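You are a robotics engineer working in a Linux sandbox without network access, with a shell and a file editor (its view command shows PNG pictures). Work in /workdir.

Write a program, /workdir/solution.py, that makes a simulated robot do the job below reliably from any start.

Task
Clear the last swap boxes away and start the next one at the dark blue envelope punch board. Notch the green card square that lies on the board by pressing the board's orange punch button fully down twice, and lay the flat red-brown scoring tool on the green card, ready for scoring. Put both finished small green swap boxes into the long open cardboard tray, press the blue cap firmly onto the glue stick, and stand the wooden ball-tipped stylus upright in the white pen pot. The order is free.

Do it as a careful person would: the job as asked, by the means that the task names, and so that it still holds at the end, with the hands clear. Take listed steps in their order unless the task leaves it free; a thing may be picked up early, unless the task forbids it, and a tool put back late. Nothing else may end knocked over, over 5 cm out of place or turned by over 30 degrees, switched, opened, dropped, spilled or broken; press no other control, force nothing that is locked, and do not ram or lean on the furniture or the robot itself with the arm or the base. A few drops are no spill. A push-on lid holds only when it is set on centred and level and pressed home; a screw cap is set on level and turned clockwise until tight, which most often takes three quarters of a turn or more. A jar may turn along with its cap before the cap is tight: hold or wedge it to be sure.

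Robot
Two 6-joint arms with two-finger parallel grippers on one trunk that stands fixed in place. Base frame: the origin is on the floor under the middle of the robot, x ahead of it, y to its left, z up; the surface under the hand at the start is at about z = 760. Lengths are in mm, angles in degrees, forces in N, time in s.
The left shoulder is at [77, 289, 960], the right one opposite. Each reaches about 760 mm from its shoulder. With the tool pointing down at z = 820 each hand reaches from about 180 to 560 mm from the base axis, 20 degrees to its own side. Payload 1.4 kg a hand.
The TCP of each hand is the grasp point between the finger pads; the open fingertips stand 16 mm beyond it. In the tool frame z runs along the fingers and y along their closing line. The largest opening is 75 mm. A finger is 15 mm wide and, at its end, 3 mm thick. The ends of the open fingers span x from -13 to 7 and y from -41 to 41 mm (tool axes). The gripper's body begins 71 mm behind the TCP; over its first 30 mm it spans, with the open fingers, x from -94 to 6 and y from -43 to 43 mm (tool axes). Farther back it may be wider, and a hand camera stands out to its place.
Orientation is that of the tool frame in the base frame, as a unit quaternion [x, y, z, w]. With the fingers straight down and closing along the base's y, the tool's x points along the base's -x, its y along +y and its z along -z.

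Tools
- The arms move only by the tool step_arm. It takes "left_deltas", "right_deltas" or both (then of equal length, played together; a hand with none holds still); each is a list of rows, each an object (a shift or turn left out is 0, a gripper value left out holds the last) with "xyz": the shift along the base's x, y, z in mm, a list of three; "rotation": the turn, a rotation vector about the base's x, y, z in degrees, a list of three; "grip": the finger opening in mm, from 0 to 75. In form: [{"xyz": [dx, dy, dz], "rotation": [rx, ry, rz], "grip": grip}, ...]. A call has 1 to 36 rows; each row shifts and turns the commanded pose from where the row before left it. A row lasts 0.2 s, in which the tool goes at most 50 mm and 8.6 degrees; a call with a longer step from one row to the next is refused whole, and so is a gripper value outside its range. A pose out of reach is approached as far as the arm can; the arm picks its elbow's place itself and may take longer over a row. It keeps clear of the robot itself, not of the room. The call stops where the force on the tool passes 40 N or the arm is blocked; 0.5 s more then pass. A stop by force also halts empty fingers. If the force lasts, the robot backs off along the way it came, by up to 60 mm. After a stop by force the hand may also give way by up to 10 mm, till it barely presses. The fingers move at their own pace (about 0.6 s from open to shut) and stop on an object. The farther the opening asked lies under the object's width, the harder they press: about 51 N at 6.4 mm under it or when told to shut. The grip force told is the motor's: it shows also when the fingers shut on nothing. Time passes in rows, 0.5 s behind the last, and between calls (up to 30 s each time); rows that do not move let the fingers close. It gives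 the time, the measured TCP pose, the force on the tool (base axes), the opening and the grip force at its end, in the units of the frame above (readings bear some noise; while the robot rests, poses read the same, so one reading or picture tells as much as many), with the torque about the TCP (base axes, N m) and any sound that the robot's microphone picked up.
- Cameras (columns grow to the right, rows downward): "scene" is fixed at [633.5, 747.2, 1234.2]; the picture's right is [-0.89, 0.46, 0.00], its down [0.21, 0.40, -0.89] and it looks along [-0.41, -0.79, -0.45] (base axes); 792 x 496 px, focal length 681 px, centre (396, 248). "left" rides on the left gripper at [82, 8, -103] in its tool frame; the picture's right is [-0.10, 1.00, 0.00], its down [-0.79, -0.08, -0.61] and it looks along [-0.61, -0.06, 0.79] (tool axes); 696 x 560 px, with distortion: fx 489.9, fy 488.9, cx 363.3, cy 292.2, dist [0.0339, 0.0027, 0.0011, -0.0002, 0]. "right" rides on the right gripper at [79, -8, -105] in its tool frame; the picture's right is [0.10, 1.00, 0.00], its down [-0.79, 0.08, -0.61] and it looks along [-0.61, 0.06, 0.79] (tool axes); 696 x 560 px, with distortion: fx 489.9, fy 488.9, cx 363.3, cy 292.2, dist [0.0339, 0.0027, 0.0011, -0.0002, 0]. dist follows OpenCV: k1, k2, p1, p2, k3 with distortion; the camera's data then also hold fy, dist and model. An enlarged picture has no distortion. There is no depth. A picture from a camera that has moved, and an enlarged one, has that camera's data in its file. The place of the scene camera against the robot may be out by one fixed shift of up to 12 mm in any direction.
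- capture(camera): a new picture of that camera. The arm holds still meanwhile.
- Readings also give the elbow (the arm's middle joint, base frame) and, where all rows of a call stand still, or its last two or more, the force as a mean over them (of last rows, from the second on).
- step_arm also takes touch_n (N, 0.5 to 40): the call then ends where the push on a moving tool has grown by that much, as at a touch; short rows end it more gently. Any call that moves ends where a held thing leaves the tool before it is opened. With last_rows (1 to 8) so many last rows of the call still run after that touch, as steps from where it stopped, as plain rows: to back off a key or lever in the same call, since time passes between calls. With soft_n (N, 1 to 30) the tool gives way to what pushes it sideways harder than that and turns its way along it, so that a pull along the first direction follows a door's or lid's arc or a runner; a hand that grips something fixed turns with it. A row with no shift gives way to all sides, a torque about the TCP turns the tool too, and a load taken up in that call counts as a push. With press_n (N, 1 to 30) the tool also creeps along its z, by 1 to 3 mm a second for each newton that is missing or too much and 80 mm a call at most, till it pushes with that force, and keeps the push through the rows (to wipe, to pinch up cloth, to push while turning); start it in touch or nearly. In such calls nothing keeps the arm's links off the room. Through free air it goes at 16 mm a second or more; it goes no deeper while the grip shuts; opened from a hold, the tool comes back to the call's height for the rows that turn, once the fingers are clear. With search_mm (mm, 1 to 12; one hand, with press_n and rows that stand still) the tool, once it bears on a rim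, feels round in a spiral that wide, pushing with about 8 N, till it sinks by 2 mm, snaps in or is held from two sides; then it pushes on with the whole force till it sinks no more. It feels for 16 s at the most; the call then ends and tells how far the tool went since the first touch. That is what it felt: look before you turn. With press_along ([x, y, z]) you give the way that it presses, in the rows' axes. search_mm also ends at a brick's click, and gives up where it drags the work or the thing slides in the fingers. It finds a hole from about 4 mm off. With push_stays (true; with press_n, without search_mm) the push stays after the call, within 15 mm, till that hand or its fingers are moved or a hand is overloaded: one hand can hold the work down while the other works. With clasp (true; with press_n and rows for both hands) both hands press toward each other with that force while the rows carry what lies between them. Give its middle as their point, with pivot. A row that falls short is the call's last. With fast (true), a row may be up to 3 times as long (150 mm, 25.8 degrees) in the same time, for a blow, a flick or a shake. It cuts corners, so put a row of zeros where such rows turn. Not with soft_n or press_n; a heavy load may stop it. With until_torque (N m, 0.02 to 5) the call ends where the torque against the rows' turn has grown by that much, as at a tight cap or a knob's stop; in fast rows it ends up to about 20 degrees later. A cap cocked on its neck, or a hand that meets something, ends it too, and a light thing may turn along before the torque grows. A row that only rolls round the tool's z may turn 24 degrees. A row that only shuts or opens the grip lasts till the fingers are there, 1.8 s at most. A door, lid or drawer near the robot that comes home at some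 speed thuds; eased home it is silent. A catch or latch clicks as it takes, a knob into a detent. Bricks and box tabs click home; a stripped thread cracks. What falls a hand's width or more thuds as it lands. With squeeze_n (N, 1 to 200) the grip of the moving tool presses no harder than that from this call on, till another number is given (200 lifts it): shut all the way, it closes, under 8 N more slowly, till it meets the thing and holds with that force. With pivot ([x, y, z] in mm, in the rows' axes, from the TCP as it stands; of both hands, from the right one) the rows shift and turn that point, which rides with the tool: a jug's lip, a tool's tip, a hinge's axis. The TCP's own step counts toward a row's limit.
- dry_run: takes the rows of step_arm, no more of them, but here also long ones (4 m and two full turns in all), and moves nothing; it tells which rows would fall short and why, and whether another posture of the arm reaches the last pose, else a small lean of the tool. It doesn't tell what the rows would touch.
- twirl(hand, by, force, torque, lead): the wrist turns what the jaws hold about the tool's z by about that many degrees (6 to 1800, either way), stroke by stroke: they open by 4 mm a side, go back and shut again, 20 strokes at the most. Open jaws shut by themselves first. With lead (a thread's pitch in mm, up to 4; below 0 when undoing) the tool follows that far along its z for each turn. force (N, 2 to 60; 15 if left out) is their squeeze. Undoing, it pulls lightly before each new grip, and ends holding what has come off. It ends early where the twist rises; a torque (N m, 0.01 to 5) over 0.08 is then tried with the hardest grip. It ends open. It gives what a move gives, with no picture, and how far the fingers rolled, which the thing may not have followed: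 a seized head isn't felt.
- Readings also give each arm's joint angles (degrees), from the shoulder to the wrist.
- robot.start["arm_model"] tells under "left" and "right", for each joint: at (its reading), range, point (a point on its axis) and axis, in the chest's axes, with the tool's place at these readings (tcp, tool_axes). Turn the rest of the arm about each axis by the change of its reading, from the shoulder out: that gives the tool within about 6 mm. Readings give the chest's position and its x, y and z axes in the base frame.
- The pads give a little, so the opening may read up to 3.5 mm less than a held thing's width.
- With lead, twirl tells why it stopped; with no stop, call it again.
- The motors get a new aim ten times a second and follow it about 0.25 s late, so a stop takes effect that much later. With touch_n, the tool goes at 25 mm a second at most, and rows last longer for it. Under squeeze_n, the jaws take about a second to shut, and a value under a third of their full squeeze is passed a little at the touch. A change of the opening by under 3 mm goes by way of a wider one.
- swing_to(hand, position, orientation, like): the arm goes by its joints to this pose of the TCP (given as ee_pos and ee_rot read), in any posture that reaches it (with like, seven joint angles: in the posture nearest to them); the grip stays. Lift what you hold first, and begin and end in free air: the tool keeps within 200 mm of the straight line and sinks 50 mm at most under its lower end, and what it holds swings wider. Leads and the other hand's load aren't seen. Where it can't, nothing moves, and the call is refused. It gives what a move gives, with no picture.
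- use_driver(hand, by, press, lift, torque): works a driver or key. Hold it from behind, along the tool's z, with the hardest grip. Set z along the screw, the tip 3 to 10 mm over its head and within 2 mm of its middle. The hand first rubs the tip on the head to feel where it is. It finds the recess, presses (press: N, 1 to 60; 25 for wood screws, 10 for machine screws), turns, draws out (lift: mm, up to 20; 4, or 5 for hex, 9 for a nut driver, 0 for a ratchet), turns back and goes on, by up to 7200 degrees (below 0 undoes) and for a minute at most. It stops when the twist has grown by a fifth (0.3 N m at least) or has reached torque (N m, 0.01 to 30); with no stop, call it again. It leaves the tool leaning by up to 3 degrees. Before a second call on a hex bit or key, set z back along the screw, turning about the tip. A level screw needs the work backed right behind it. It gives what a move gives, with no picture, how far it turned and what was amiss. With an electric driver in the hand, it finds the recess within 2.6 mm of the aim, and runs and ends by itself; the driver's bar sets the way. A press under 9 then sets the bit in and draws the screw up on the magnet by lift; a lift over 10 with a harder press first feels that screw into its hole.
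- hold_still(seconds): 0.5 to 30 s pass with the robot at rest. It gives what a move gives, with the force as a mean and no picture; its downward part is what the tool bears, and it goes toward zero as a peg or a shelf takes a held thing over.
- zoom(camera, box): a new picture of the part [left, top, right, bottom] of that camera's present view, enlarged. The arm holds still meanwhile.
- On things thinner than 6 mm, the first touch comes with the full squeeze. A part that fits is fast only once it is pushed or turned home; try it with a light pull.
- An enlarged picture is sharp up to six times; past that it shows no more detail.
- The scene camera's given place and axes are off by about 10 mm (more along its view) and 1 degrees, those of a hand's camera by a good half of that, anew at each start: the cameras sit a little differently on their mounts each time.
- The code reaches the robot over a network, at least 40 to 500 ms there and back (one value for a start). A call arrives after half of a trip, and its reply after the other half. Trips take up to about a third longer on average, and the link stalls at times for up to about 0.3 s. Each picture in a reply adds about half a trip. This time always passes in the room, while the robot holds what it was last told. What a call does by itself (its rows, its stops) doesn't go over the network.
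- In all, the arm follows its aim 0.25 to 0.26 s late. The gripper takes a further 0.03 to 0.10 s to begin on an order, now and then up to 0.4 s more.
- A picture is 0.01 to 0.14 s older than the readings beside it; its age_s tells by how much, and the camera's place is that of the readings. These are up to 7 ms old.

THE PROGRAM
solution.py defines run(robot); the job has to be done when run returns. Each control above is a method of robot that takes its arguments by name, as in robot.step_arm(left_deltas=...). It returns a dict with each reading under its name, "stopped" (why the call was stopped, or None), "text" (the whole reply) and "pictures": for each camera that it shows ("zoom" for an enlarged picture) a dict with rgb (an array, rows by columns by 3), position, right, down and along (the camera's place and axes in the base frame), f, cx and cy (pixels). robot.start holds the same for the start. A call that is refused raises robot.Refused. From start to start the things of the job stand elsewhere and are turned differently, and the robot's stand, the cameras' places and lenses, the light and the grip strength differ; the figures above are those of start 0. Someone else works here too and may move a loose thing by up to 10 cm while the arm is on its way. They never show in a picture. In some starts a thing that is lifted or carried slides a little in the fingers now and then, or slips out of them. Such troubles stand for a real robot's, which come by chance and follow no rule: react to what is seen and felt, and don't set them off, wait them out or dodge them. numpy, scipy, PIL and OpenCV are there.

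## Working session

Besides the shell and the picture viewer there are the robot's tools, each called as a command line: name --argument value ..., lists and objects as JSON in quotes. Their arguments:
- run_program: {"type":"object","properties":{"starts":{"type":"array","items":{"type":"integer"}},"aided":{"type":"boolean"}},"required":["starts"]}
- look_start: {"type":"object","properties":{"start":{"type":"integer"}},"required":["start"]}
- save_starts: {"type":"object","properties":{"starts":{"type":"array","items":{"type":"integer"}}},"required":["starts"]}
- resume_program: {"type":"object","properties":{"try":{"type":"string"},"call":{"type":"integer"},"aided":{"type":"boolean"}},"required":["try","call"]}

Start 0 reads:
time: 0.0
left_ee_pos: [317.0, 106.0, 956.8]
left_ee_rot: [0.002, 1.0, 0.001, 0.003]
left_wrist_force: [0.8, -0.1, -1.0]
left_moment: [0.0, 0.01, 0.01]
left_opening: 75.0
left_grasp_force: 0.0
left_joint angles: [33.0, 18.8, 0.0, 87.7, 73.2, 90.3, 32.8]
left_elbow: [150.6, 243.4, 1210.0]
right_ee_pos: [345.0, -193.7, 956.5]
right_ee_rot: [-0.001, 1.0, -0.002, 0.003]
right_wrist_force: [0.1, -0.2, 0.5]
right_moment: [0.01, -0.01, 0.03]
right_opening: 74.7
right_grasp_force: 0.0
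right_joint angles: [18.0, 16.0, 0.0, 91.5, 72.2, 90.3, 18.0]
right_elbow: [145.6, -270.6, 1215.5]
chest position: [-0.0, 0.0, 960.2]
chest axes: [[1.0, 0.0, 0.0], [0.0, 1.0, 0.0], [0.0, 0.0, 1.0]]
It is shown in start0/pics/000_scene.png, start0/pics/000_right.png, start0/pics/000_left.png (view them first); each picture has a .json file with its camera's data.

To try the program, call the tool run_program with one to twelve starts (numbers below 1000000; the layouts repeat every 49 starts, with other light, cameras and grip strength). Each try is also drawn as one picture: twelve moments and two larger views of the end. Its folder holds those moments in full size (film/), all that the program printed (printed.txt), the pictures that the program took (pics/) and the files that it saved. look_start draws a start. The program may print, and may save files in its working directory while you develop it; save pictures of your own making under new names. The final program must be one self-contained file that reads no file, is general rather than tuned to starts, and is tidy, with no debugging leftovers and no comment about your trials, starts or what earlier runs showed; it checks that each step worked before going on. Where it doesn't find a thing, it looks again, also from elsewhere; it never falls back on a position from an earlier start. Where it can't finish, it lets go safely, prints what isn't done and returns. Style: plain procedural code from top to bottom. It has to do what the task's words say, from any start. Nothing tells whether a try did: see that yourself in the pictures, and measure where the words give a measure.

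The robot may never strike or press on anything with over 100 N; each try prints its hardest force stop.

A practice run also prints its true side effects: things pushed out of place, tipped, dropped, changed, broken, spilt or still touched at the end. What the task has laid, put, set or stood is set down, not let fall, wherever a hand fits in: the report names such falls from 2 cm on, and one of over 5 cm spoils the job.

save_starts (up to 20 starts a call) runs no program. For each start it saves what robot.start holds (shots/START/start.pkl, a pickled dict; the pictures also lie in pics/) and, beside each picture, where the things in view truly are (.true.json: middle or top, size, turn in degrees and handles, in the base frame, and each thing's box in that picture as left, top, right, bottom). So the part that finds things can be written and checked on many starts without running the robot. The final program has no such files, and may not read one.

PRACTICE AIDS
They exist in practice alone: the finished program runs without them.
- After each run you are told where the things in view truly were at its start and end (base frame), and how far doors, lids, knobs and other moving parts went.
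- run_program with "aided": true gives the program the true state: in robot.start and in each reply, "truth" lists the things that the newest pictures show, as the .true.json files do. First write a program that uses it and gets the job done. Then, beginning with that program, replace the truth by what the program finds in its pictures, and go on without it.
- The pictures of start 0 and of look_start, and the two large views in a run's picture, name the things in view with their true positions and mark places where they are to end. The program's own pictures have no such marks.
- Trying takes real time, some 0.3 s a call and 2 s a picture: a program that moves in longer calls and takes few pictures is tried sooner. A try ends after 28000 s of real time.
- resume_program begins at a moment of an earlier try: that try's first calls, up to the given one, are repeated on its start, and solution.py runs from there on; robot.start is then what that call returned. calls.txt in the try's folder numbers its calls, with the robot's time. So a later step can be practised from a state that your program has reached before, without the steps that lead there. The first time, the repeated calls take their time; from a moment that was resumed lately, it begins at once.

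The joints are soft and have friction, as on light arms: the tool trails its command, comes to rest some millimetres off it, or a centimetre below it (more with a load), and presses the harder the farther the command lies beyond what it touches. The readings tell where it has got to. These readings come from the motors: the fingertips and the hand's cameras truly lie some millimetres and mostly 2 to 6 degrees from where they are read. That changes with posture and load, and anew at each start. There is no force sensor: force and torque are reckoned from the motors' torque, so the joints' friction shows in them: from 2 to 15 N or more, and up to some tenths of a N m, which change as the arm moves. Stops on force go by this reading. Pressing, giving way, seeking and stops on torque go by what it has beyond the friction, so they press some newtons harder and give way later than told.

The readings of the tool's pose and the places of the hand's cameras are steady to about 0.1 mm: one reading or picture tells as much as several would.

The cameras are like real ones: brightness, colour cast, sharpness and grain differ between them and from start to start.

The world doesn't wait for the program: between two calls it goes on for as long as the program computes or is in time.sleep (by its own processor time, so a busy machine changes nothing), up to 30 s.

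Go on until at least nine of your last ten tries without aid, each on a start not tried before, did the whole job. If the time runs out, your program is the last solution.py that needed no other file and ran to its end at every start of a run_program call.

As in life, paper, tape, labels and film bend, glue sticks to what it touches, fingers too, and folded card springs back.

```bash
cd /workdir; ls -laR . | head -50; cat start0/pics/*.json; nproc; free -g; python3 -c "import sys, numpy, scipy, cv2, PIL; print(sys.version, numpy.__version__, scipy.__version__, cv2.__version__, PIL.__version__)"
```

```text
.:
total 16
drwxr-xr-x  4 agent agent 4096 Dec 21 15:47 .
drwxr-xr-x 22 root  root  4096 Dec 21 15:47 ..
drwxr-xr-x  2 agent agent 4096 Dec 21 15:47 pics
drwxr-xr-x  3 agent agent 4096 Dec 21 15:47 start0

./pics:
total 8
drwxr-xr-x 2 agent agent 4096 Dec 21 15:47 .
drwxr-xr-x 4 agent agent 4096 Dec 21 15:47 ..

./start0:
total 12
drwxr-xr-x 3 agent agent 4096 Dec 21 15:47 .
drwxr-xr-x 4 agent agent 4096 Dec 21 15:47 ..
drwxr-xr-x 2 agent agent 4096 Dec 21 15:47 pics

./start0/pics:
total 1484
drwxr-xr-x 2 agent agent   4096 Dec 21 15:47 .
drwxr-xr-x 3 agent agent   4096 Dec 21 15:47 ..
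-rw-r--r-- 1 agent agent    275 Jan  1  1970 000_left.json
-rw-r--r-- 1 agent agent 454976 Jan  1  1970 000_left.png
-rw-r--r-- 1 agent agent    275 Jan  1  1970 000_right.json
-rw-r--r-- 1 agent agent 465745 Jan  1  1970 000_right.png
-rw-r--r-- 1 agent agent    196 Jan  1  1970 000_scene.json
-rw-r--r-- 1 agent agent 572430 Jan  1  1970 000_scene.png
{"position": [233.5, 113.3, 1059.7], "right": [0.0989, 0.9951, 0.0022], "down": [0.7832, -0.0792, 0.6168], "along": [0.6139, -0.0592, -0.7872], "f": 489.9, "cx": 363.3, "cy": 292.2, "fy": 488.9, "dist": [0.0339, 0.0027, 0.0011, -0.0002, 0], "model": "radial", "age_s": 0.019}{"position": [264.7, -201.3, 1060.4], "right": [-0.1006, 0.9949, -0.0034], "down": [0.7833, 0.0813, 0.6163], "along": [0.6135, 0.0593, -0.7875], "f": 489.9, "cx": 363.3, "cy": 292.2, "fy": 488.9, "dist": [0.0339, 0.0027, 0.0011, -0.0002, 0], "model": "radial", "age_s": 0.03}{"position": [633.5, 747.2, 1234.2], "right": [-0.8903, 0.4554, 0.0], "down": [0.2057, 0.4022, -0.8921], "along": [-0.4062, -0.7943, -0.4518], "f": 681.4, "cx": 396.0, "cy": 248.0, "age_s": 0.022}2
               total        used        free      shared  buff/cache   available
Mem:               3           0           3           0           0           3
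Swap:              0           0           0
3.13.15 (main, Aug  5 2026, 12:25:43) [GCC 15.3.0] 2.3.5 1.16.1 4.12.0 12.3.0
```

View /workdir/start0/pics/000_scene.png

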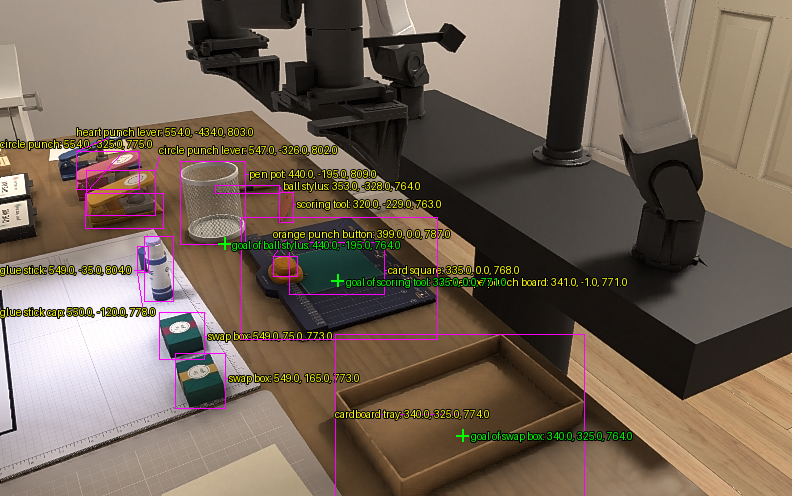

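View /workdir/start0/pics/000_right.png

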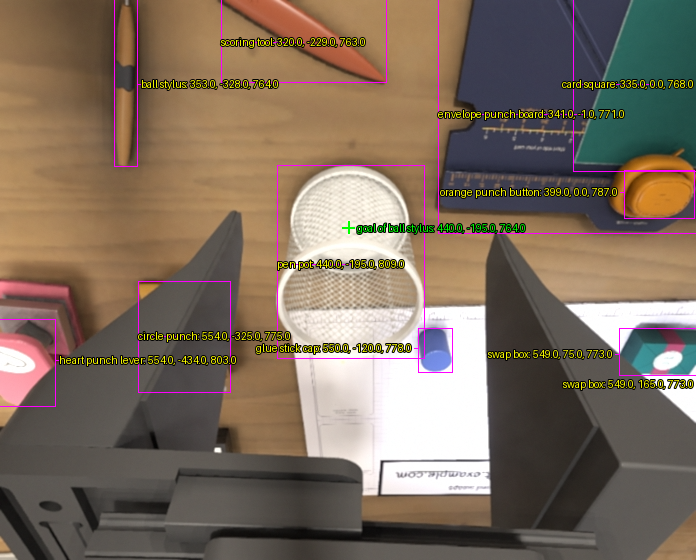

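View /workdir/start0/pics/000_left.png

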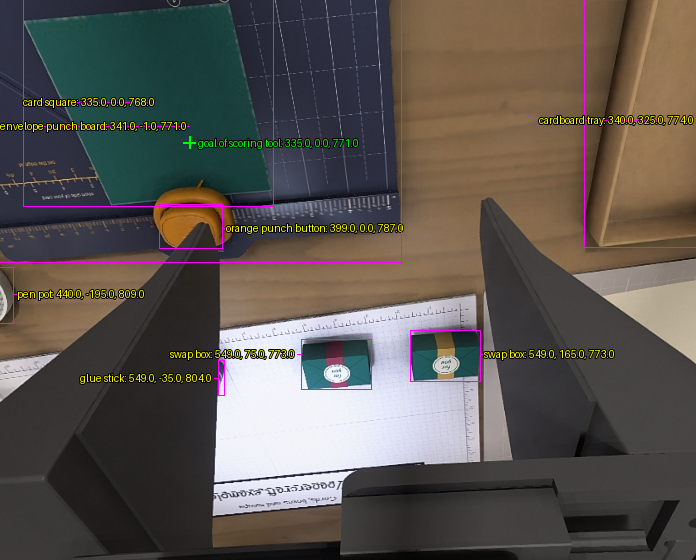

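save_starts --starts '[0,1,2,3,4,5,6,7,8,9,10,11,12,13,14,15,16,17,18,19]'

```text
shots/0: start.pkl, pics/000_scene.true.json, pics/000_right.true.json, pics/000_left.true.json
shots/1: start.pkl, pics/000_scene.true.json, pics/000_right.true.json, pics/000_left.true.json
shots/2: start.pkl, pics/000_scene.true.json, pics/000_right.true.json, pics/000_left.true.json
shots/3: start.pkl, pics/000_scene.true.json, pics/000_right.true.json, pics/000_left.true.json
shots/4: start.pkl, pics/000_scene.true.json, pics/000_right.true.json, pics/000_left.true.json
shots/5: start.pkl, pics/000_scene.true.json, pics/000_right.true.json, pics/000_left.true.json
shots/6: start.pkl, pics/000_scene.true.json, pics/000_right.true.json, pics/000_left.true.json
shots/7: start.pkl, pics/000_scene.true.json, pics/000_right.true.json, pics/000_left.true.json
shots/8: start.pkl, pics/000_scene.true.json, pics/000_right.true.json, pics/000_left.true.json
shots/9: start.pkl, pics/000_scene.true.json, pics/000_right.true.json, pics/000_left.true.json
shots/10: start.pkl, pics/000_scene.true.json, pics/000_right.true.json, pics/000_left.true.json
shots/11: start.pkl, pics/000_scene.true.json, pics/000_right.true.json, pics/000_left.true.json
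shots/12: start.pkl, pics/000_scene.true.json, pics/000_right.true.json, pics/000_left.true.json
shots/13: start.pkl, pics/000_scene.true.json, pics/000_right.true.json, pics/000_left.true.json
shots/14: start.pkl, pics/000_scene.true.json, pics/000_right.true.json, pics/000_left.true.json
shots/15: start.pkl, pics/000_scene.true.json, pics/000_right.true.json, pics/000_left.true.json
shots/16: start.pkl, pics/000_scene.true.json, pics/000_right.true.json, pics/000_left.true.json
shots/17: start.pkl, pics/000_scene.true.json, pics/000_right.true.json, pics/000_left.true.json
shots/18: start.pkl, pics/000_scene.true.json, pics/000_right.true.json, pics/000_left.true.json
shots/19: start.pkl, pics/000_scene.true.json, pics/000_right.true.json, pics/000_left.true.json
```

look_start --start 1

```text
time: 0.0
left_ee_pos: [364.7, 220.4, 956.5]
left_ee_rot: [0.001, 1.0, 0.003, 0.002]
left_wrist_force: [-0.1, 0.6, 0.3]
left_moment: [0.05, 0.04, -0.01]
left_opening: 75.0
left_grasp_force: 0.1
left_joint angles: [13.1, 18.9, 0.0, 87.8, 73.3, 90.4, 13.0]
left_elbow: [161.5, 276.2, 1209.1]
right_ee_pos: [322.9, -86.5, 956.9]
right_ee_rot: [-0.002, 1.0, 0.0, 0.004]
right_wrist_force: [0.3, 0.2, -0.2]
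right_moment: [-0.03, 0.02, -0.01]
right_opening: 75.0
right_grasp_force: 0.2
right_joint angles: [34.9, 22.4, 0.0, 82.9, 74.4, 90.2, 34.8]
right_elbow: [158.3, -229.5, 1199.8]
chest position: [-0.0, 0.2, 959.8]
chest axes: [[1.0, -0.0002, 0.0], [0.0002, 1.0, 0.0], [0.0, 0.0, 1.0]]
pictures: runs/002_start1/pics/000_scene.png, runs/002_start1/pics/000_right.png, runs/002_start1/pics/000_left.png
```

```bash
cd /workdir; ls shots/0 shots/0/pics; cat shots/0/pics/000_scene.true.json; echo; python3 -c "
import pickle
s=pickle.load(open('shots/0/start.pkl','rb'))
for k,v in s.items():
    if k=='pictures':
        for c,p in v.items():
            print(c,{a:(b if a!='rgb' else b.shape) for a,b in p.items()})
    else: print(k,repr(v))
"
```

```text
shots/0:
pics
start.pkl

shots/0/pics:
000_left.json
000_left.png
000_left.true.json
000_right.json
000_right.png
000_right.true.json
000_scene.json
000_scene.png
000_scene.true.json
{"time_s": 0.0, "things": [{"name": "orange punch button", "centre": [399.0, 0.0, 787.0], "moves": "slides", "axis": [0.0, 0.0, -1.0], "now": -0.0, "shut_open": [0.0, 8.0], "box": [273, 256, 297, 276]}, {"name": "swap box", "centre": [549.0, 165.0, 773.0], "size": [54.0, 36.0, 19.0], "yaw": -90.0, "tilt": 0, "foot_top_z": [764.0, 783.0], "box": [175, 353, 225, 408]}, {"name": "cardboard tray", "top": [340.0, 325.0, 764.0], "size": [194.0, 124.0], "yaw": 2.0}, {"name": "swap box", "centre": [549.0, 75.0, 773.0], "size": [54.0, 36.0, 19.0], "yaw": -90.0, "tilt": 0, "foot_top_z": [764.0, 783.0], "box": [159, 312, 204, 359]}, {"name": "glue stick", "centre": [549.0, -35.0, 804.0], "size": [24.0, 24.0, 81.0], "yaw": -90.0, "tilt": 0, "foot_top_z": [764.0, 845.0], "box": [144, 236, 173, 301]}, {"name": "scoring tool", "centre": [320.0, -229.0, 763.0], "size":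 [114.0, 18.0, 6.0], "yaw": 64.0, "tilt": 0, "foot_top_z": [760.0, 766.0], "box": [279, 192, 293, 222]}, {"name": "card square", "centre": [335.0, 0.0, 768.0], "corners": [[388.0, -52.0, 769.0], [387.0, 52.0, 769.0], [282.0, 52.0, 769.0], [283.0, -52.0, 769.0]], "top_z": 769.0, "box": [289, 242, 384, 294]}, {"name": "ball stylus", "centre": [353.0, -328.0, 764.0], "size": [108.0, 9.0, 9.0], "yaw": 165.0, "tilt": 0, "foot_top_z": [760.0, 769.0], "box": [215, 185, 279, 193]}, {"name": "pen pot", "top": [440.0, -195.0, 764.0], "size": [55.0, 55.0], "yaw": -90.0}, {"name": "pen pot", "centre": [440.0, -195.0, 809.0], "size": [80.0, 80.0, 98.0], "yaw": -90.0, "tilt": 0, "foot_top_z": [760.0, 858.0], "box": [180, 161, 245, 244]}, {"name": "envelope punch board", "centre": [341.0, -1.0, 771.0], "size": [268.0, 186.0, 22.0], "yaw": -90.0, "tilt": 0, "foot_top_z": [760.0, 782.0], "box": [241, 217, 437, 339]}, {"name": "glue stick cap", "centre": [550.0, -120.0, 778.0], "size": [26.0, 25.0, 28.0], "yaw": -90.0, "tilt": 0, "foot_top_z": [764.0, 792.0], "box": [137, 246, 148, 272]}, {"name": "circle punch lever", "centre": [547.0, -326.0, 802.0], "moves": "turns", "axis": [0.07, -1.0, 0.0], "pivot": [596.0, -322.0, 786.0], "now": -0.0, "shut_open": [0.0, 7.0], "box": [86, 170, 155, 215]}, {"name": "cardboard tray", "centre": [340.0, 325.0, 774.0], "size": [200.0, 130.0, 28.0], "yaw": 2.0, "tilt": 0, "foot_top_z": [760.0, 788.0], "box": [335, 334, 584, 496]}, {"name": "circle punch", "centre": [554.0, -325.0, 775.0], "size": [50.0, 107.0, 31.0], "yaw": -86.0, "tilt": 0, "foot_top_z": [760.0, 791.0], "box": [85, 193, 163, 228]}, {"name": "heart punch lever", "centre": [554.0, -434.0, 803.0], "moves": "turns", "axis": [-0.09, -1.0, 0.0], "pivot": [601.0, -439.0, 786.0], "now": -0.0, "shut_open":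 [0.0, 7.0], "box": [76, 151, 139, 189]}]}
stopped None
text 'time: 0.0\nleft_ee_pos: [317.0, 106.0, 956.8]\nleft_ee_rot: [0.002, 1.0, 0.001, 0.003]\nleft_wrist_force: [0.8, -0.1, -1.0]\nleft_moment: [0.0, 0.01, 0.01]\nleft_opening: 75.0\nleft_grasp_force: 0.0\nleft_joint angles: [33.0, 18.8, 0.0, 87.7, 73.2, 90.3, 32.8]\nleft_elbow: [150.6, 243.4, 1210.0]\nright_ee_pos: [345.0, -193.7, 956.5]\nright_ee_rot: [-0.001, 1.0, -0.002, 0.003]\nright_wrist_force: [0.1, -0.2, 0.5]\nright_moment: [0.01, -0.01, 0.03]\nright_opening: 74.7\nright_grasp_force: 0.0\nright_joint angles: [18.0, 16.0, 0.0, 91.5, 72.2, 90.3, 18.0]\nright_elbow: [145.6, -270.6, 1215.5]\nchest position: [-0.0, 0.0, 960.2]\nchest axes: [[1.0, 0.0, 0.0], [0.0, 1.0, 0.0], [0.0, 0.0, 1.0]]'
time 0.0
left_ee_pos [317.0, 106.0, 956.8]
left_ee_rot [0.002, 1.0, 0.001, 0.003]
left_wrist_force [0.8, -0.1, -1.0]
left_moment [0.0, 0.01, 0.01]
left_opening 75.0
left_grasp_force 0.0
left_joint angles [33.0, 18.8, 0.0, 87.7, 73.2, 90.3, 32.8]
left_elbow [150.6, 243.4, 1210.0]
right_ee_pos [345.0, -193.7, 956.5]
right_ee_rot [-0.001, 1.0, -0.002, 0.003]
right_wrist_force [0.1, -0.2, 0.5]
right_moment [0.01, -0.01, 0.03]
right_opening 74.7
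right_grasp_force 0.0
right_joint angles [18.0, 16.0, 0.0, 91.5, 72.2, 90.3, 18.0]
right_elbow [145.6, -270.6, 1215.5]
chest position [-0.0, 0.0, 960.2]
chest axes [[1.0, 0.0, 0.0], [0.0, 1.0, 0.0], [0.0, 0.0, 1.0]]
scene {'position': array([ 633.5,  747.2, 1234.2]), 'right': array([-0.8903,  0.4554,  0.    ]), 'down': array([ 0.2057,  0.4022, -0.8921]), 'along': array([-0.4062, -0.7943, -0.4518]), 'f': 681.4, 'cx': 396.0, 'cy': 248.0, 'age_s': 0.022, 'rgb': (496, 792, 3)}
right {'position': array([ 264.7, -201.3, 1060.4]), 'right': array([-0.1006,  0.9949, -0.0034]), 'down': array([0.7833, 0.0813, 0.6163]), 'along': array([ 0.6135,  0.0593, -0.7875]), 'f': 489.9, 'cx': 363.3, 'cy': 292.2, 'fy': 488.9, 'dist': array([ 0.0339,  0.0027,  0.0011, -0.0002,  0.    ]), 'model': 'radial', 'age_s': 0.03, 'rgb': (560, 696, 3)}
left {'position': array([ 233.5,  113.3, 1059.7]), 'right': array([0.0989, 0.9951, 0.0022]), 'down': array([ 0.7832, -0.0792,  0.6168]), 'along': array([ 0.6139, -0.0592, -0.7872]), 'f': 489.9, 'cx': 363.3, 'cy': 292.2, 'fy': 488.9, 'dist': array([ 0.0339,  0.0027,  0.0011, -0.0002,  0.    ]), 'model': 'radial', 'age_s': 0.019, 'rgb': (560, 696, 3)}
arm_model {'left': {'at': [32.96, 18.84, 0.0, 87.74, 73.18, 90.27, 32.8], 'range': [[-148.0, 173.0], [-88.0, 118.0], [0.0, 0.0], [2.0, 175.0], [-88.0, 88.0], [2.0, 178.0], [-118.0, 118.0]], 'point': [[60.0, 300.0, -40.9], [76.8, 289.1, 0.0], [76.8, 289.1, 0.0], [148.3, 242.7, 249.9], [359.7, 105.7, 237.5], [393.1, 84.0, 163.6], [360.2, 105.6, 128.2]], 'axis': [[0.0, 0.0, -1.0], [0.544, 0.8391, 0.0], [0.0, 0.0, 0.0], [0.544, 0.8391, 0.0], [0.544, 0.8391, 0.0], [0.8391, -0.544, 0.0042], [-0.006, -0.0016, 1.0]], 'slides': [False, False, False, False, False, False, False], 'tcp': [317.0, 105.9, -3.1], 'tool_axes': [[-1.0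, 0.0028, -0.006], [0.0028, 1.0, 0.0016], [0.006, 0.0016, -1.0]]}, 'right': {'at': [18.04, 16.05, 0.0, 91.52, 72.17, 90.26, 17.96], 'range': [[-148.0, 173.0], [-88.0, 118.0], [0.0, 0.0], [2.0, 175.0], [-88.0, 88.0], [2.0, 178.0], [-118.0, 118.0]], 'point': [[60.0, -300.0, -40.9], [79.0, -293.8, 0.0], [79.0, -293.8, 0.0], [148.4, -271.2, 253.7], [387.7, -193.2, 237.0], [425.6, -180.9, 163.1], [388.2, -193.3, 127.7]], 'axis': [[0.0, 0.0, 1.0], [-0.3097, 0.9508, 0.0], [0.0, 0.0, 0.0], [-0.3097, 0.9508, 0.0], [-0.3097, 0.9508, 0.0], [-0.9508, -0.3097, -0.0046], [0.0058, -0.0029, -1.0]], 'slides': [False, False, False, False, False, False, False], 'tcp': [345.0, -193.7, -3.6], 'tool_axes': [[-1.0, -0.0014, -0.0058], [-0.0013, 1.0, -0.0029], [0.0058, -0.0029, -1.0]]}}
```

save_starts --starts '[20,21,22,23,24,25,26,27,28,29,30,31,32,33,34,35,36,37,38]'

```text
shots/20: start.pkl, pics/000_scene.true.json, pics/000_right.true.json, pics/000_left.true.json
shots/21: start.pkl, pics/000_scene.true.json, pics/000_right.true.json, pics/000_left.true.json
shots/22: start.pkl, pics/000_scene.true.json, pics/000_right.true.json, pics/000_left.true.json
shots/23: start.pkl, pics/000_scene.true.json, pics/000_right.true.json, pics/000_left.true.json
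shots/24: start.pkl, pics/000_scene.true.json, pics/000_right.true.json, pics/000_left.true.json
shots/25: start.pkl, pics/000_scene.true.json, pics/000_right.true.json, pics/000_left.true.json
shots/26: start.pkl, pics/000_scene.true.json, pics/000_right.true.json, pics/000_left.true.json
shots/27: start.pkl, pics/000_scene.true.json, pics/000_right.true.json, pics/000_left.true.json
shots/28: start.pkl, pics/000_scene.true.json, pics/000_right.true.json, pics/000_left.true.json
shots/29: start.pkl, pics/000_scene.true.json, pics/000_right.true.json, pics/000_left.true.json
shots/30: start.pkl, pics/000_scene.true.json, pics/000_right.true.json, pics/000_left.true.json
shots/31: start.pkl, pics/000_scene.true.json, pics/000_right.true.json, pics/000_left.true.json
shots/32: start.pkl, pics/000_scene.true.json, pics/000_right.true.json, pics/000_left.true.json
shots/33: start.pkl, pics/000_scene.true.json, pics/000_right.true.json, pics/000_left.true.json
shots/34: start.pkl, pics/000_scene.true.json, pics/000_right.true.json, pics/000_left.true.json
shots/35: start.pkl, pics/000_scene.true.json, pics/000_right.true.json, pics/000_left.true.json
shots/36: start.pkl, pics/000_scene.true.json, pics/000_right.true.json, pics/000_left.true.json
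shots/37: start.pkl, pics/000_scene.true.json, pics/000_right.true.json, pics/000_left.true.json
shots/38: start.pkl, pics/000_scene.true.json, pics/000_right.true.json, pics/000_left.true.json
```

```bash
cd /workdir; mkdir -p dev view; cat > dev/montage.py <<'E'
import sys, cv2, numpy as np
def montage(files, out, cols=3, scale=0.66, labels=None):
    ims=[]
    for i,f in enumerate(files):
        im=cv2.imread(f) if isinstance(f,str) else f
        im=cv2.resize(im,None,fx=scale,fy=scale,interpolation=cv2.INTER_AREA if scale<1 else cv2.INTER_CUBIC)
        lab=labels[i] if labels else (f[-28:] if isinstance(f,str) else str(i))
        cv2.putText(im,lab,(3,14),cv2.FONT_HERSHEY_SIMPLEX,0.45,(0,255,255),1)
        ims.append(im)
    h=max(i.shape[0] for i in ims); w=max(i.shape[1] for i in ims)
    rows=(len(ims)+cols-1)//cols
    M=np.zeros((rows*h,cols*w,3),np.uint8)
    for i,im in enumerate(ims):
        M[i//cols*h:i//cols*h+im.shape[0], i%cols*w:i%cols*w+im.shape[1]]=im
    cv2.imwrite(out,M)
if __name__=='__main__':
    montage(sys.argv[4:],sys.argv[1],int(sys.argv[2]),float(sys.argv[3]))
E
python3 dev/montage.py view/m1.png 3 0.8 $(for i in 1 2 3 4 5 6 7 8 9 10 11 12; do echo shots/$i/pics/000_scene.png; done)
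cat > dev/truth.py <<'E'
import json,glob,pickle,numpy as np
def things(s):
    out=[]
    for c in ['scene','left','right']:
        for t in json.load(open(f'/workdir/shots/{s}/pics/000_{c}.true.json'))['things']:
            t2={k:v for k,v in t.items() if k!='box'}
            if t2 not in out: out.append(t2)
    return out
if __name__=='__main__':
  from collections import defaultdict
  D=defaultdict(list)
  for s in range(39):
    for t in things(s):
        if 'centre' in t: D[t['name']].append((s,t))
  for n,l in D.items():
    print(n,len(l))
    if n in ('swap box','glue stick','glue stick cap','scoring tool','ball stylus','pen pot','envelope punch board','cardboard tray','orange punch button'):
        print('   ', ' | '.join(f"{s}:{int(t['centre'][0])},{int(t['centre'][1])},{int(t['centre'][2])} {int(t.get('yaw',0))}" for s,t in l))
        print('   sizes', set(tuple(t.get('size',[])) for s,t in l))
E
python3 dev/truth.py
```

```text
orange punch button 39
    0:399,0,787 0 | 1:399,50,787 0 | 2:399,0,787 0 | 3:399,50,787 0 | 4:449,100,787 0 | 5:449,100,787 0 | 6:449,50,787 0 | 7:449,50,787 0 | 8:399,50,787 0 | 9:399,50,787 0 | 10:399,50,787 0 | 11:349,50,787 0 | 12:399,50,787 0 | 13:399,50,787 0 | 14:399,0,787 0 | 15:449,50,787 0 | 16:449,50,787 0 | 17:349,50,787 0 | 18:399,100,787 0 | 19:399,100,787 0 | 20:449,50,787 0 | 21:399,50,787 0 | 22:399,0,787 0 | 23:399,100,787 0 | 24:399,50,787 0 | 25:449,50,787 0 | 26:449,100,787 0 | 27:449,0,787 0 | 28:399,50,787 0 | 29:349,50,787 0 | 30:449,50,787 0 | 31:349,50,787 0 | 32:349,100,787 0 | 33:399,50,787 0 | 34:399,50,787 0 | 35:399,100,787 0 | 36:399,0,787 0 | 37:449,100,787 0 | 38:349,50,787 0
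   sizes {()}
swap box 78
    0:549,165,773 -90 | 0:549,75,773 -90 | 1:549,215,773 -90 | 1:549,125,773 -90 | 2:549,165,773 -90 | 2:549,75,773 -90 | 3:549,215,773 -90 | 3:549,125,773 -90 | 4:599,265,773 -90 | 4:599,175,773 -90 | 5:599,265,773 -90 | 5:599,175,773 -90 | 6:599,215,773 -90 | 6:599,125,773 -90 | 7:599,215,773 -90 | 7:599,125,773 -90 | 8:549,215,773 -90 | 8:549,125,773 -90 | 9:549,215,773 -90 | 9:549,125,773 -90 | 10:549,215,773 -90 | 10:549,125,773 -90 | 11:499,215,773 -90 | 11:499,125,773 -90 | 12:549,215,773 -90 | 12:549,125,773 -90 | 13:549,215,773 -90 | 13:549,125,773 -90 | 14:549,165,773 -90 | 14:549,75,773 -90 | 15:599,215,773 -90 | 15:599,125,773 -90 | 16:599,215,773 -90 | 16:599,125,773 -90 | 17:499,215,773 -90 | 17:499,125,773 -90 | 18:549,265,773 -90 | 18:549,175,773 -90 | 19:549,265,773 -90 | 19:549,175,773 -90 | 20:599,215,773 -90 | 20:599,125,773 -90 | 21:549,215,773 -90 | 21:549,125,773 -90 | 22:549,165,773 -90 | 22:549,75,773 -90 | 23:549,265,773 -90 | 23:549,175,773 -90 | 24:549,215,773 -90 | 24:549,125,773 -90 | 25:599,215,773 -90 | 25:599,125,773 -90 | 26:599,265,773 -90 | 26:599,175,773 -90 | 27:599,165,773 -90 | 27:599,75,773 -90 | 28:549,215,773 -90 | 28:549,125,773 -90 | 29:499,215,773 -90 | 29:499,125,773 -90 | 30:599,215,773 -90 | 30:599,125,773 -90 | 31:499,215,773 -90 | 31:499,125,773 -90 | 32:499,265,773 -90 | 32:499,175,773 -90 | 33:549,215,773 -90 | 33:549,125,773 -90 | 34:549,215,773 -90 | 34:549,125,773 -90 | 35:549,265,773 -90 | 35:549,175,773 -90 | 36:549,165,773 -90 | 36:549,75,773 -90 | 37:599,265,773 -90 | 37:599,175,773 -90 | 38:499,215,773 -90 | 38:499,125,773 -90
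   sizes {(54.0, 36.0, 19.0)}
glue stick 39
    0:549,-35,804 -90 | 1:549,15,804 -90 | 2:549,-35,804 -90 | 3:549,15,804 -90 | 4:599,65,804 -90 | 5:599,65,804 -90 | 6:599,15,804 -90 | 7:599,15,804 -90 | 8:549,15,804 -90 | 9:549,15,804 -90 | 10:549,15,804 -90 | 11:499,15,804 -90 | 12:549,15,804 -90 | 13:549,15,804 -90 | 14:549,-35,804 -90 | 15:599,15,804 -90 | 16:599,15,804 -90 | 17:499,15,804 -90 | 18:549,65,804 -90 | 19:549,65,804 -90 | 20:599,15,804 -90 | 21:549,15,804 -90 | 22:549,-35,804 -90 | 23:549,65,804 -90 | 24:549,15,804 -90 | 25:599,15,804 -90 | 26:599,65,804 -90 | 27:599,-35,804 -90 | 28:549,15,804 -90 | 29:499,15,804 -90 | 30:599,15,804 -90 | 31:499,15,804 -90 | 32:499,65,804 -90 | 33:549,15,804 -90 | 34:549,15,804 -90 | 35:549,65,804 -90 | 36:549,-35,804 -90 | 37:599,65,804 -90 | 38:499,15,804 -90
   sizes {(24.0, 24.0, 81.0)}
scoring tool 39
    0:320,-229,763 64 | 1:321,-171,763 -46 | 2:300,-249,763 136 | 3:218,-155,763 96 | 4:371,-116,763 -80 | 5:283,-154,763 -135 | 6:336,-235,763 160 | 7:318,-228,763 -126 | 8:250,-213,763 -100 | 9:340,-168,763 104 | 10:263,-245,763 -81 | 11:271,-174,763 -112 | 12:248,-163,763 127 | 13:280,-180,763 -130 | 14:350,-222,763 -117 | 15:360,-186,763 58 | 16:365,-226,763 -19 | 17:286,-170,763 59 | 18:289,-134,763 22 | 19:259,-142,763 157 | 20:383,-184,763 86 | 21:245,-171,763 -168 | 22:249,-210,763 -175 | 23:245,-155,763 159 | 24:341,-247,763 -100 | 25:305,-142,763 -178 | 26:277,-107,763 96 | 27:376,-238,763 -55 | 28:261,-217,763 98 | 29:262,-180,763 76 | 30:317,-255,763 -167 | 31:221,-225,763 45 | 32:255,-160,763 -161 | 33:250,-218,763 -151 | 34:213,-185,763 -96 | 35:268,-178,763 -149 | 36:277,-253,763 127 | 37:340,-141,763 -25 | 38:237,-142,763 -16
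   sizes {(114.0, 18.0, 6.0)}
card square 58
ball stylus 39
    0:353,-328,764 165 | 1:345,-312,764 -28 | 2:395,-406,764 -166 | 3:323,-248,764 175 | 4:455,-231,764 -143 | 5:391,-316,764 144 | 6:475,-377,764 -94 | 7:448,-280,764 35 | 8:427,-299,764 144 | 9:474,-328,764 95 | 10:316,-237,764 89 | 11:224,-261,764 165 | 12:335,-303,764 19 | 13:317,-267,764 21 | 14:401,-371,764 -166 | 15:458,-300,764 13 | 16:483,-306,764 120 | 17:384,-250,764 31 | 18:278,-209,764 -28 | 19:425,-290,764 -65 | 20:455,-316,764 34 | 21:379,-255,764 -134 | 22:419,-341,764 60 | 23:327,-296,764 -144 | 24:396,-363,764 -178 | 25:355,-308,764 128 | 26:427,-294,764 42 | 27:418,-322,764 171 | 28:381,-272,764 -43 | 29:385,-276,764 57 | 30:472,-258,764 13 | 31:333,-321,764 -155 | 32:377,-328,764 54 | 33:435,-223,764 -7 | 34:444,-280,764 44 | 35:358,-288,764 12 | 36:444,-418,764 133 | 37:356,-257,764 -110 | 38:278,-261,764 -145
   sizes {(108.0, 9.0, 9.0)}
pen pot 39
    0:440,-195,809 -90 | 1:440,-145,809 -90 | 2:440,-195,809 -90 | 3:416,-164,809 112 | 4:490,-116,809 -97 | 5:490,-95,809 -90 | 6:490,-145,809 -90 | 7:466,-171,809 8 | 8:351,-176,809 -1 | 9:439,-183,809 90 | 10:440,-145,809 -90 | 11:390,-145,809 -90 | 12:440,-145,809 -90 | 13:391,-156,809 -158 | 14:440,-195,809 -90 | 15:490,-145,809 -90 | 16:490,-145,809 -90 | 17:390,-145,809 -90 | 18:440,-95,809 -90 | 19:440,-95,809 -90 | 20:490,-145,809 -90 | 21:440,-145,809 -90 | 22:398,-219,809 -152 | 23:440,-95,809 -90 | 24:440,-145,809 -90 | 25:490,-145,809 -90 | 26:480,-152,809 160 | 27:483,-243,809 179 | 28:339,-178,809 -180 | 29:369,-142,809 180 | 30:400,-156,809 116 | 31:390,-145,809 -90 | 32:390,-95,809 -90 | 33:407,-152,809 8 | 34:362,-179,809 -97 | 35:409,-105,809 -94 | 36:440,-195,809 -90 | 37:490,-95,809 -90 | 38:380,-155,809 -26
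   sizes {(80.0, 80.0, 98.0)}
envelope punch board 39
    0:341,-1,771 -90 | 1:341,49,771 -90 | 2:341,-1,771 -90 | 3:341,49,771 -90 | 4:391,99,771 -90 | 5:391,99,771 -90 | 6:391,49,771 -90 | 7:391,49,771 -90 | 8:341,49,771 -90 | 9:341,49,771 -90 | 10:341,49,771 -90 | 11:291,49,771 -90 | 12:341,49,771 -90 | 13:341,49,771 -90 | 14:341,-1,771 -90 | 15:391,49,771 -90 | 16:391,49,771 -90 | 17:291,49,771 -90 | 18:341,99,771 -90 | 19:341,99,771 -90 | 20:391,49,771 -90 | 21:341,49,771 -90 | 22:341,-1,771 -90 | 23:341,99,771 -90 | 24:341,49,771 -90 | 25:391,49,771 -90 | 26:391,99,771 -90 | 27:391,-1,771 -90 | 28:341,49,771 -90 | 29:291,49,771 -90 | 30:391,49,771 -90 | 31:291,49,771 -90 | 32:291,99,771 -90 | 33:341,49,771 -90 | 34:341,49,771 -90 | 35:341,99,771 -90 | 36:341,-1,771 -90 | 37:391,99,771 -90 | 38:291,49,771 -90
   sizes {(268.0, 186.0, 22.0)}
glue stick cap 39
    0:550,-120,778 -90 | 1:550,-70,778 -90 | 2:550,-120,778 -90 | 3:550,-70,778 -90 | 4:600,-20,778 -90 | 5:600,-20,778 -90 | 6:600,-70,778 -90 | 7:600,-70,778 -90 | 8:550,-70,778 -90 | 9:550,-70,778 -90 | 10:550,-70,778 -90 | 11:500,-70,778 -90 | 12:550,-70,778 -90 | 13:550,-70,778 -90 | 14:550,-120,778 -90 | 15:600,-70,778 -90 | 16:600,-70,778 -90 | 17:500,-70,778 -90 | 18:550,-20,778 -90 | 19:550,-20,778 -90 | 20:600,-70,778 -90 | 21:550,-70,778 -90 | 22:550,-120,778 -90 | 23:550,-20,778 -90 | 24:550,-70,778 -90 | 25:600,-70,778 -90 | 26:600,-20,778 -90 | 27:600,-120,778 -90 | 28:550,-70,778 -90 | 29:500,-70,778 -90 | 30:600,-70,778 -90 | 31:500,-70,778 -90 | 32:500,-20,778 -90 | 33:550,-70,778 -90 | 34:550,-70,778 -90 | 35:550,-20,778 -90 | 36:550,-120,778 -90 | 37:600,-20,778 -90 | 38:500,-70,778 -90
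   sizes {(26.0, 25.0, 28.0)}
circle punch lever 37
cardboard tray 39
    0:340,325,774 2 | 1:339,327,774 48 | 2:301,285,774 -101 | 3:354,415,774 -91 | 4:348,472,774 6 | 5:398,390,774 -128 | 6:309,314,774 -95 | 7:364,412,774 -128 | 8:329,349,774 133 | 9:373,297,774 -91 | 10:310,357,774 -21 | 11:293,332,774 -121 | 12:307,309,774 141 | 13:323,321,774 -135 | 14:344,319,774 -119 | 15:397,434,774 147 | 16:361,386,774 117 | 17:315,321,774 105 | 18:294,383,774 -156 | 19:358,394,774 -73 | 20:389,346,774 -30 | 21:299,324,774 142 | 22:305,287,774 159 | 23:354,464,774 125 | 24:327,397,774 6 | 25:333,333,774 -124 | 26:381,368,774 -96 | 27:337,250,774 -154 | 28:304,402,774 -20 | 29:284,294,774 -7 | 30:403,324,774 166 | 31:301,312,774 -36 | 32:292,386,774 -110 | 33:300,334,774 -108 | 34:296,332,774 -174 | 35:305,348,774 24 | 36:298,281,774 138 | 37:409,463,774 -170 | 38:299,387,774 113
   sizes {(200.0, 130.0, 28.0)}
circle punch 33
heart punch lever 17
craft mat 3
grid paper pad 9
kitchen scale 1
```

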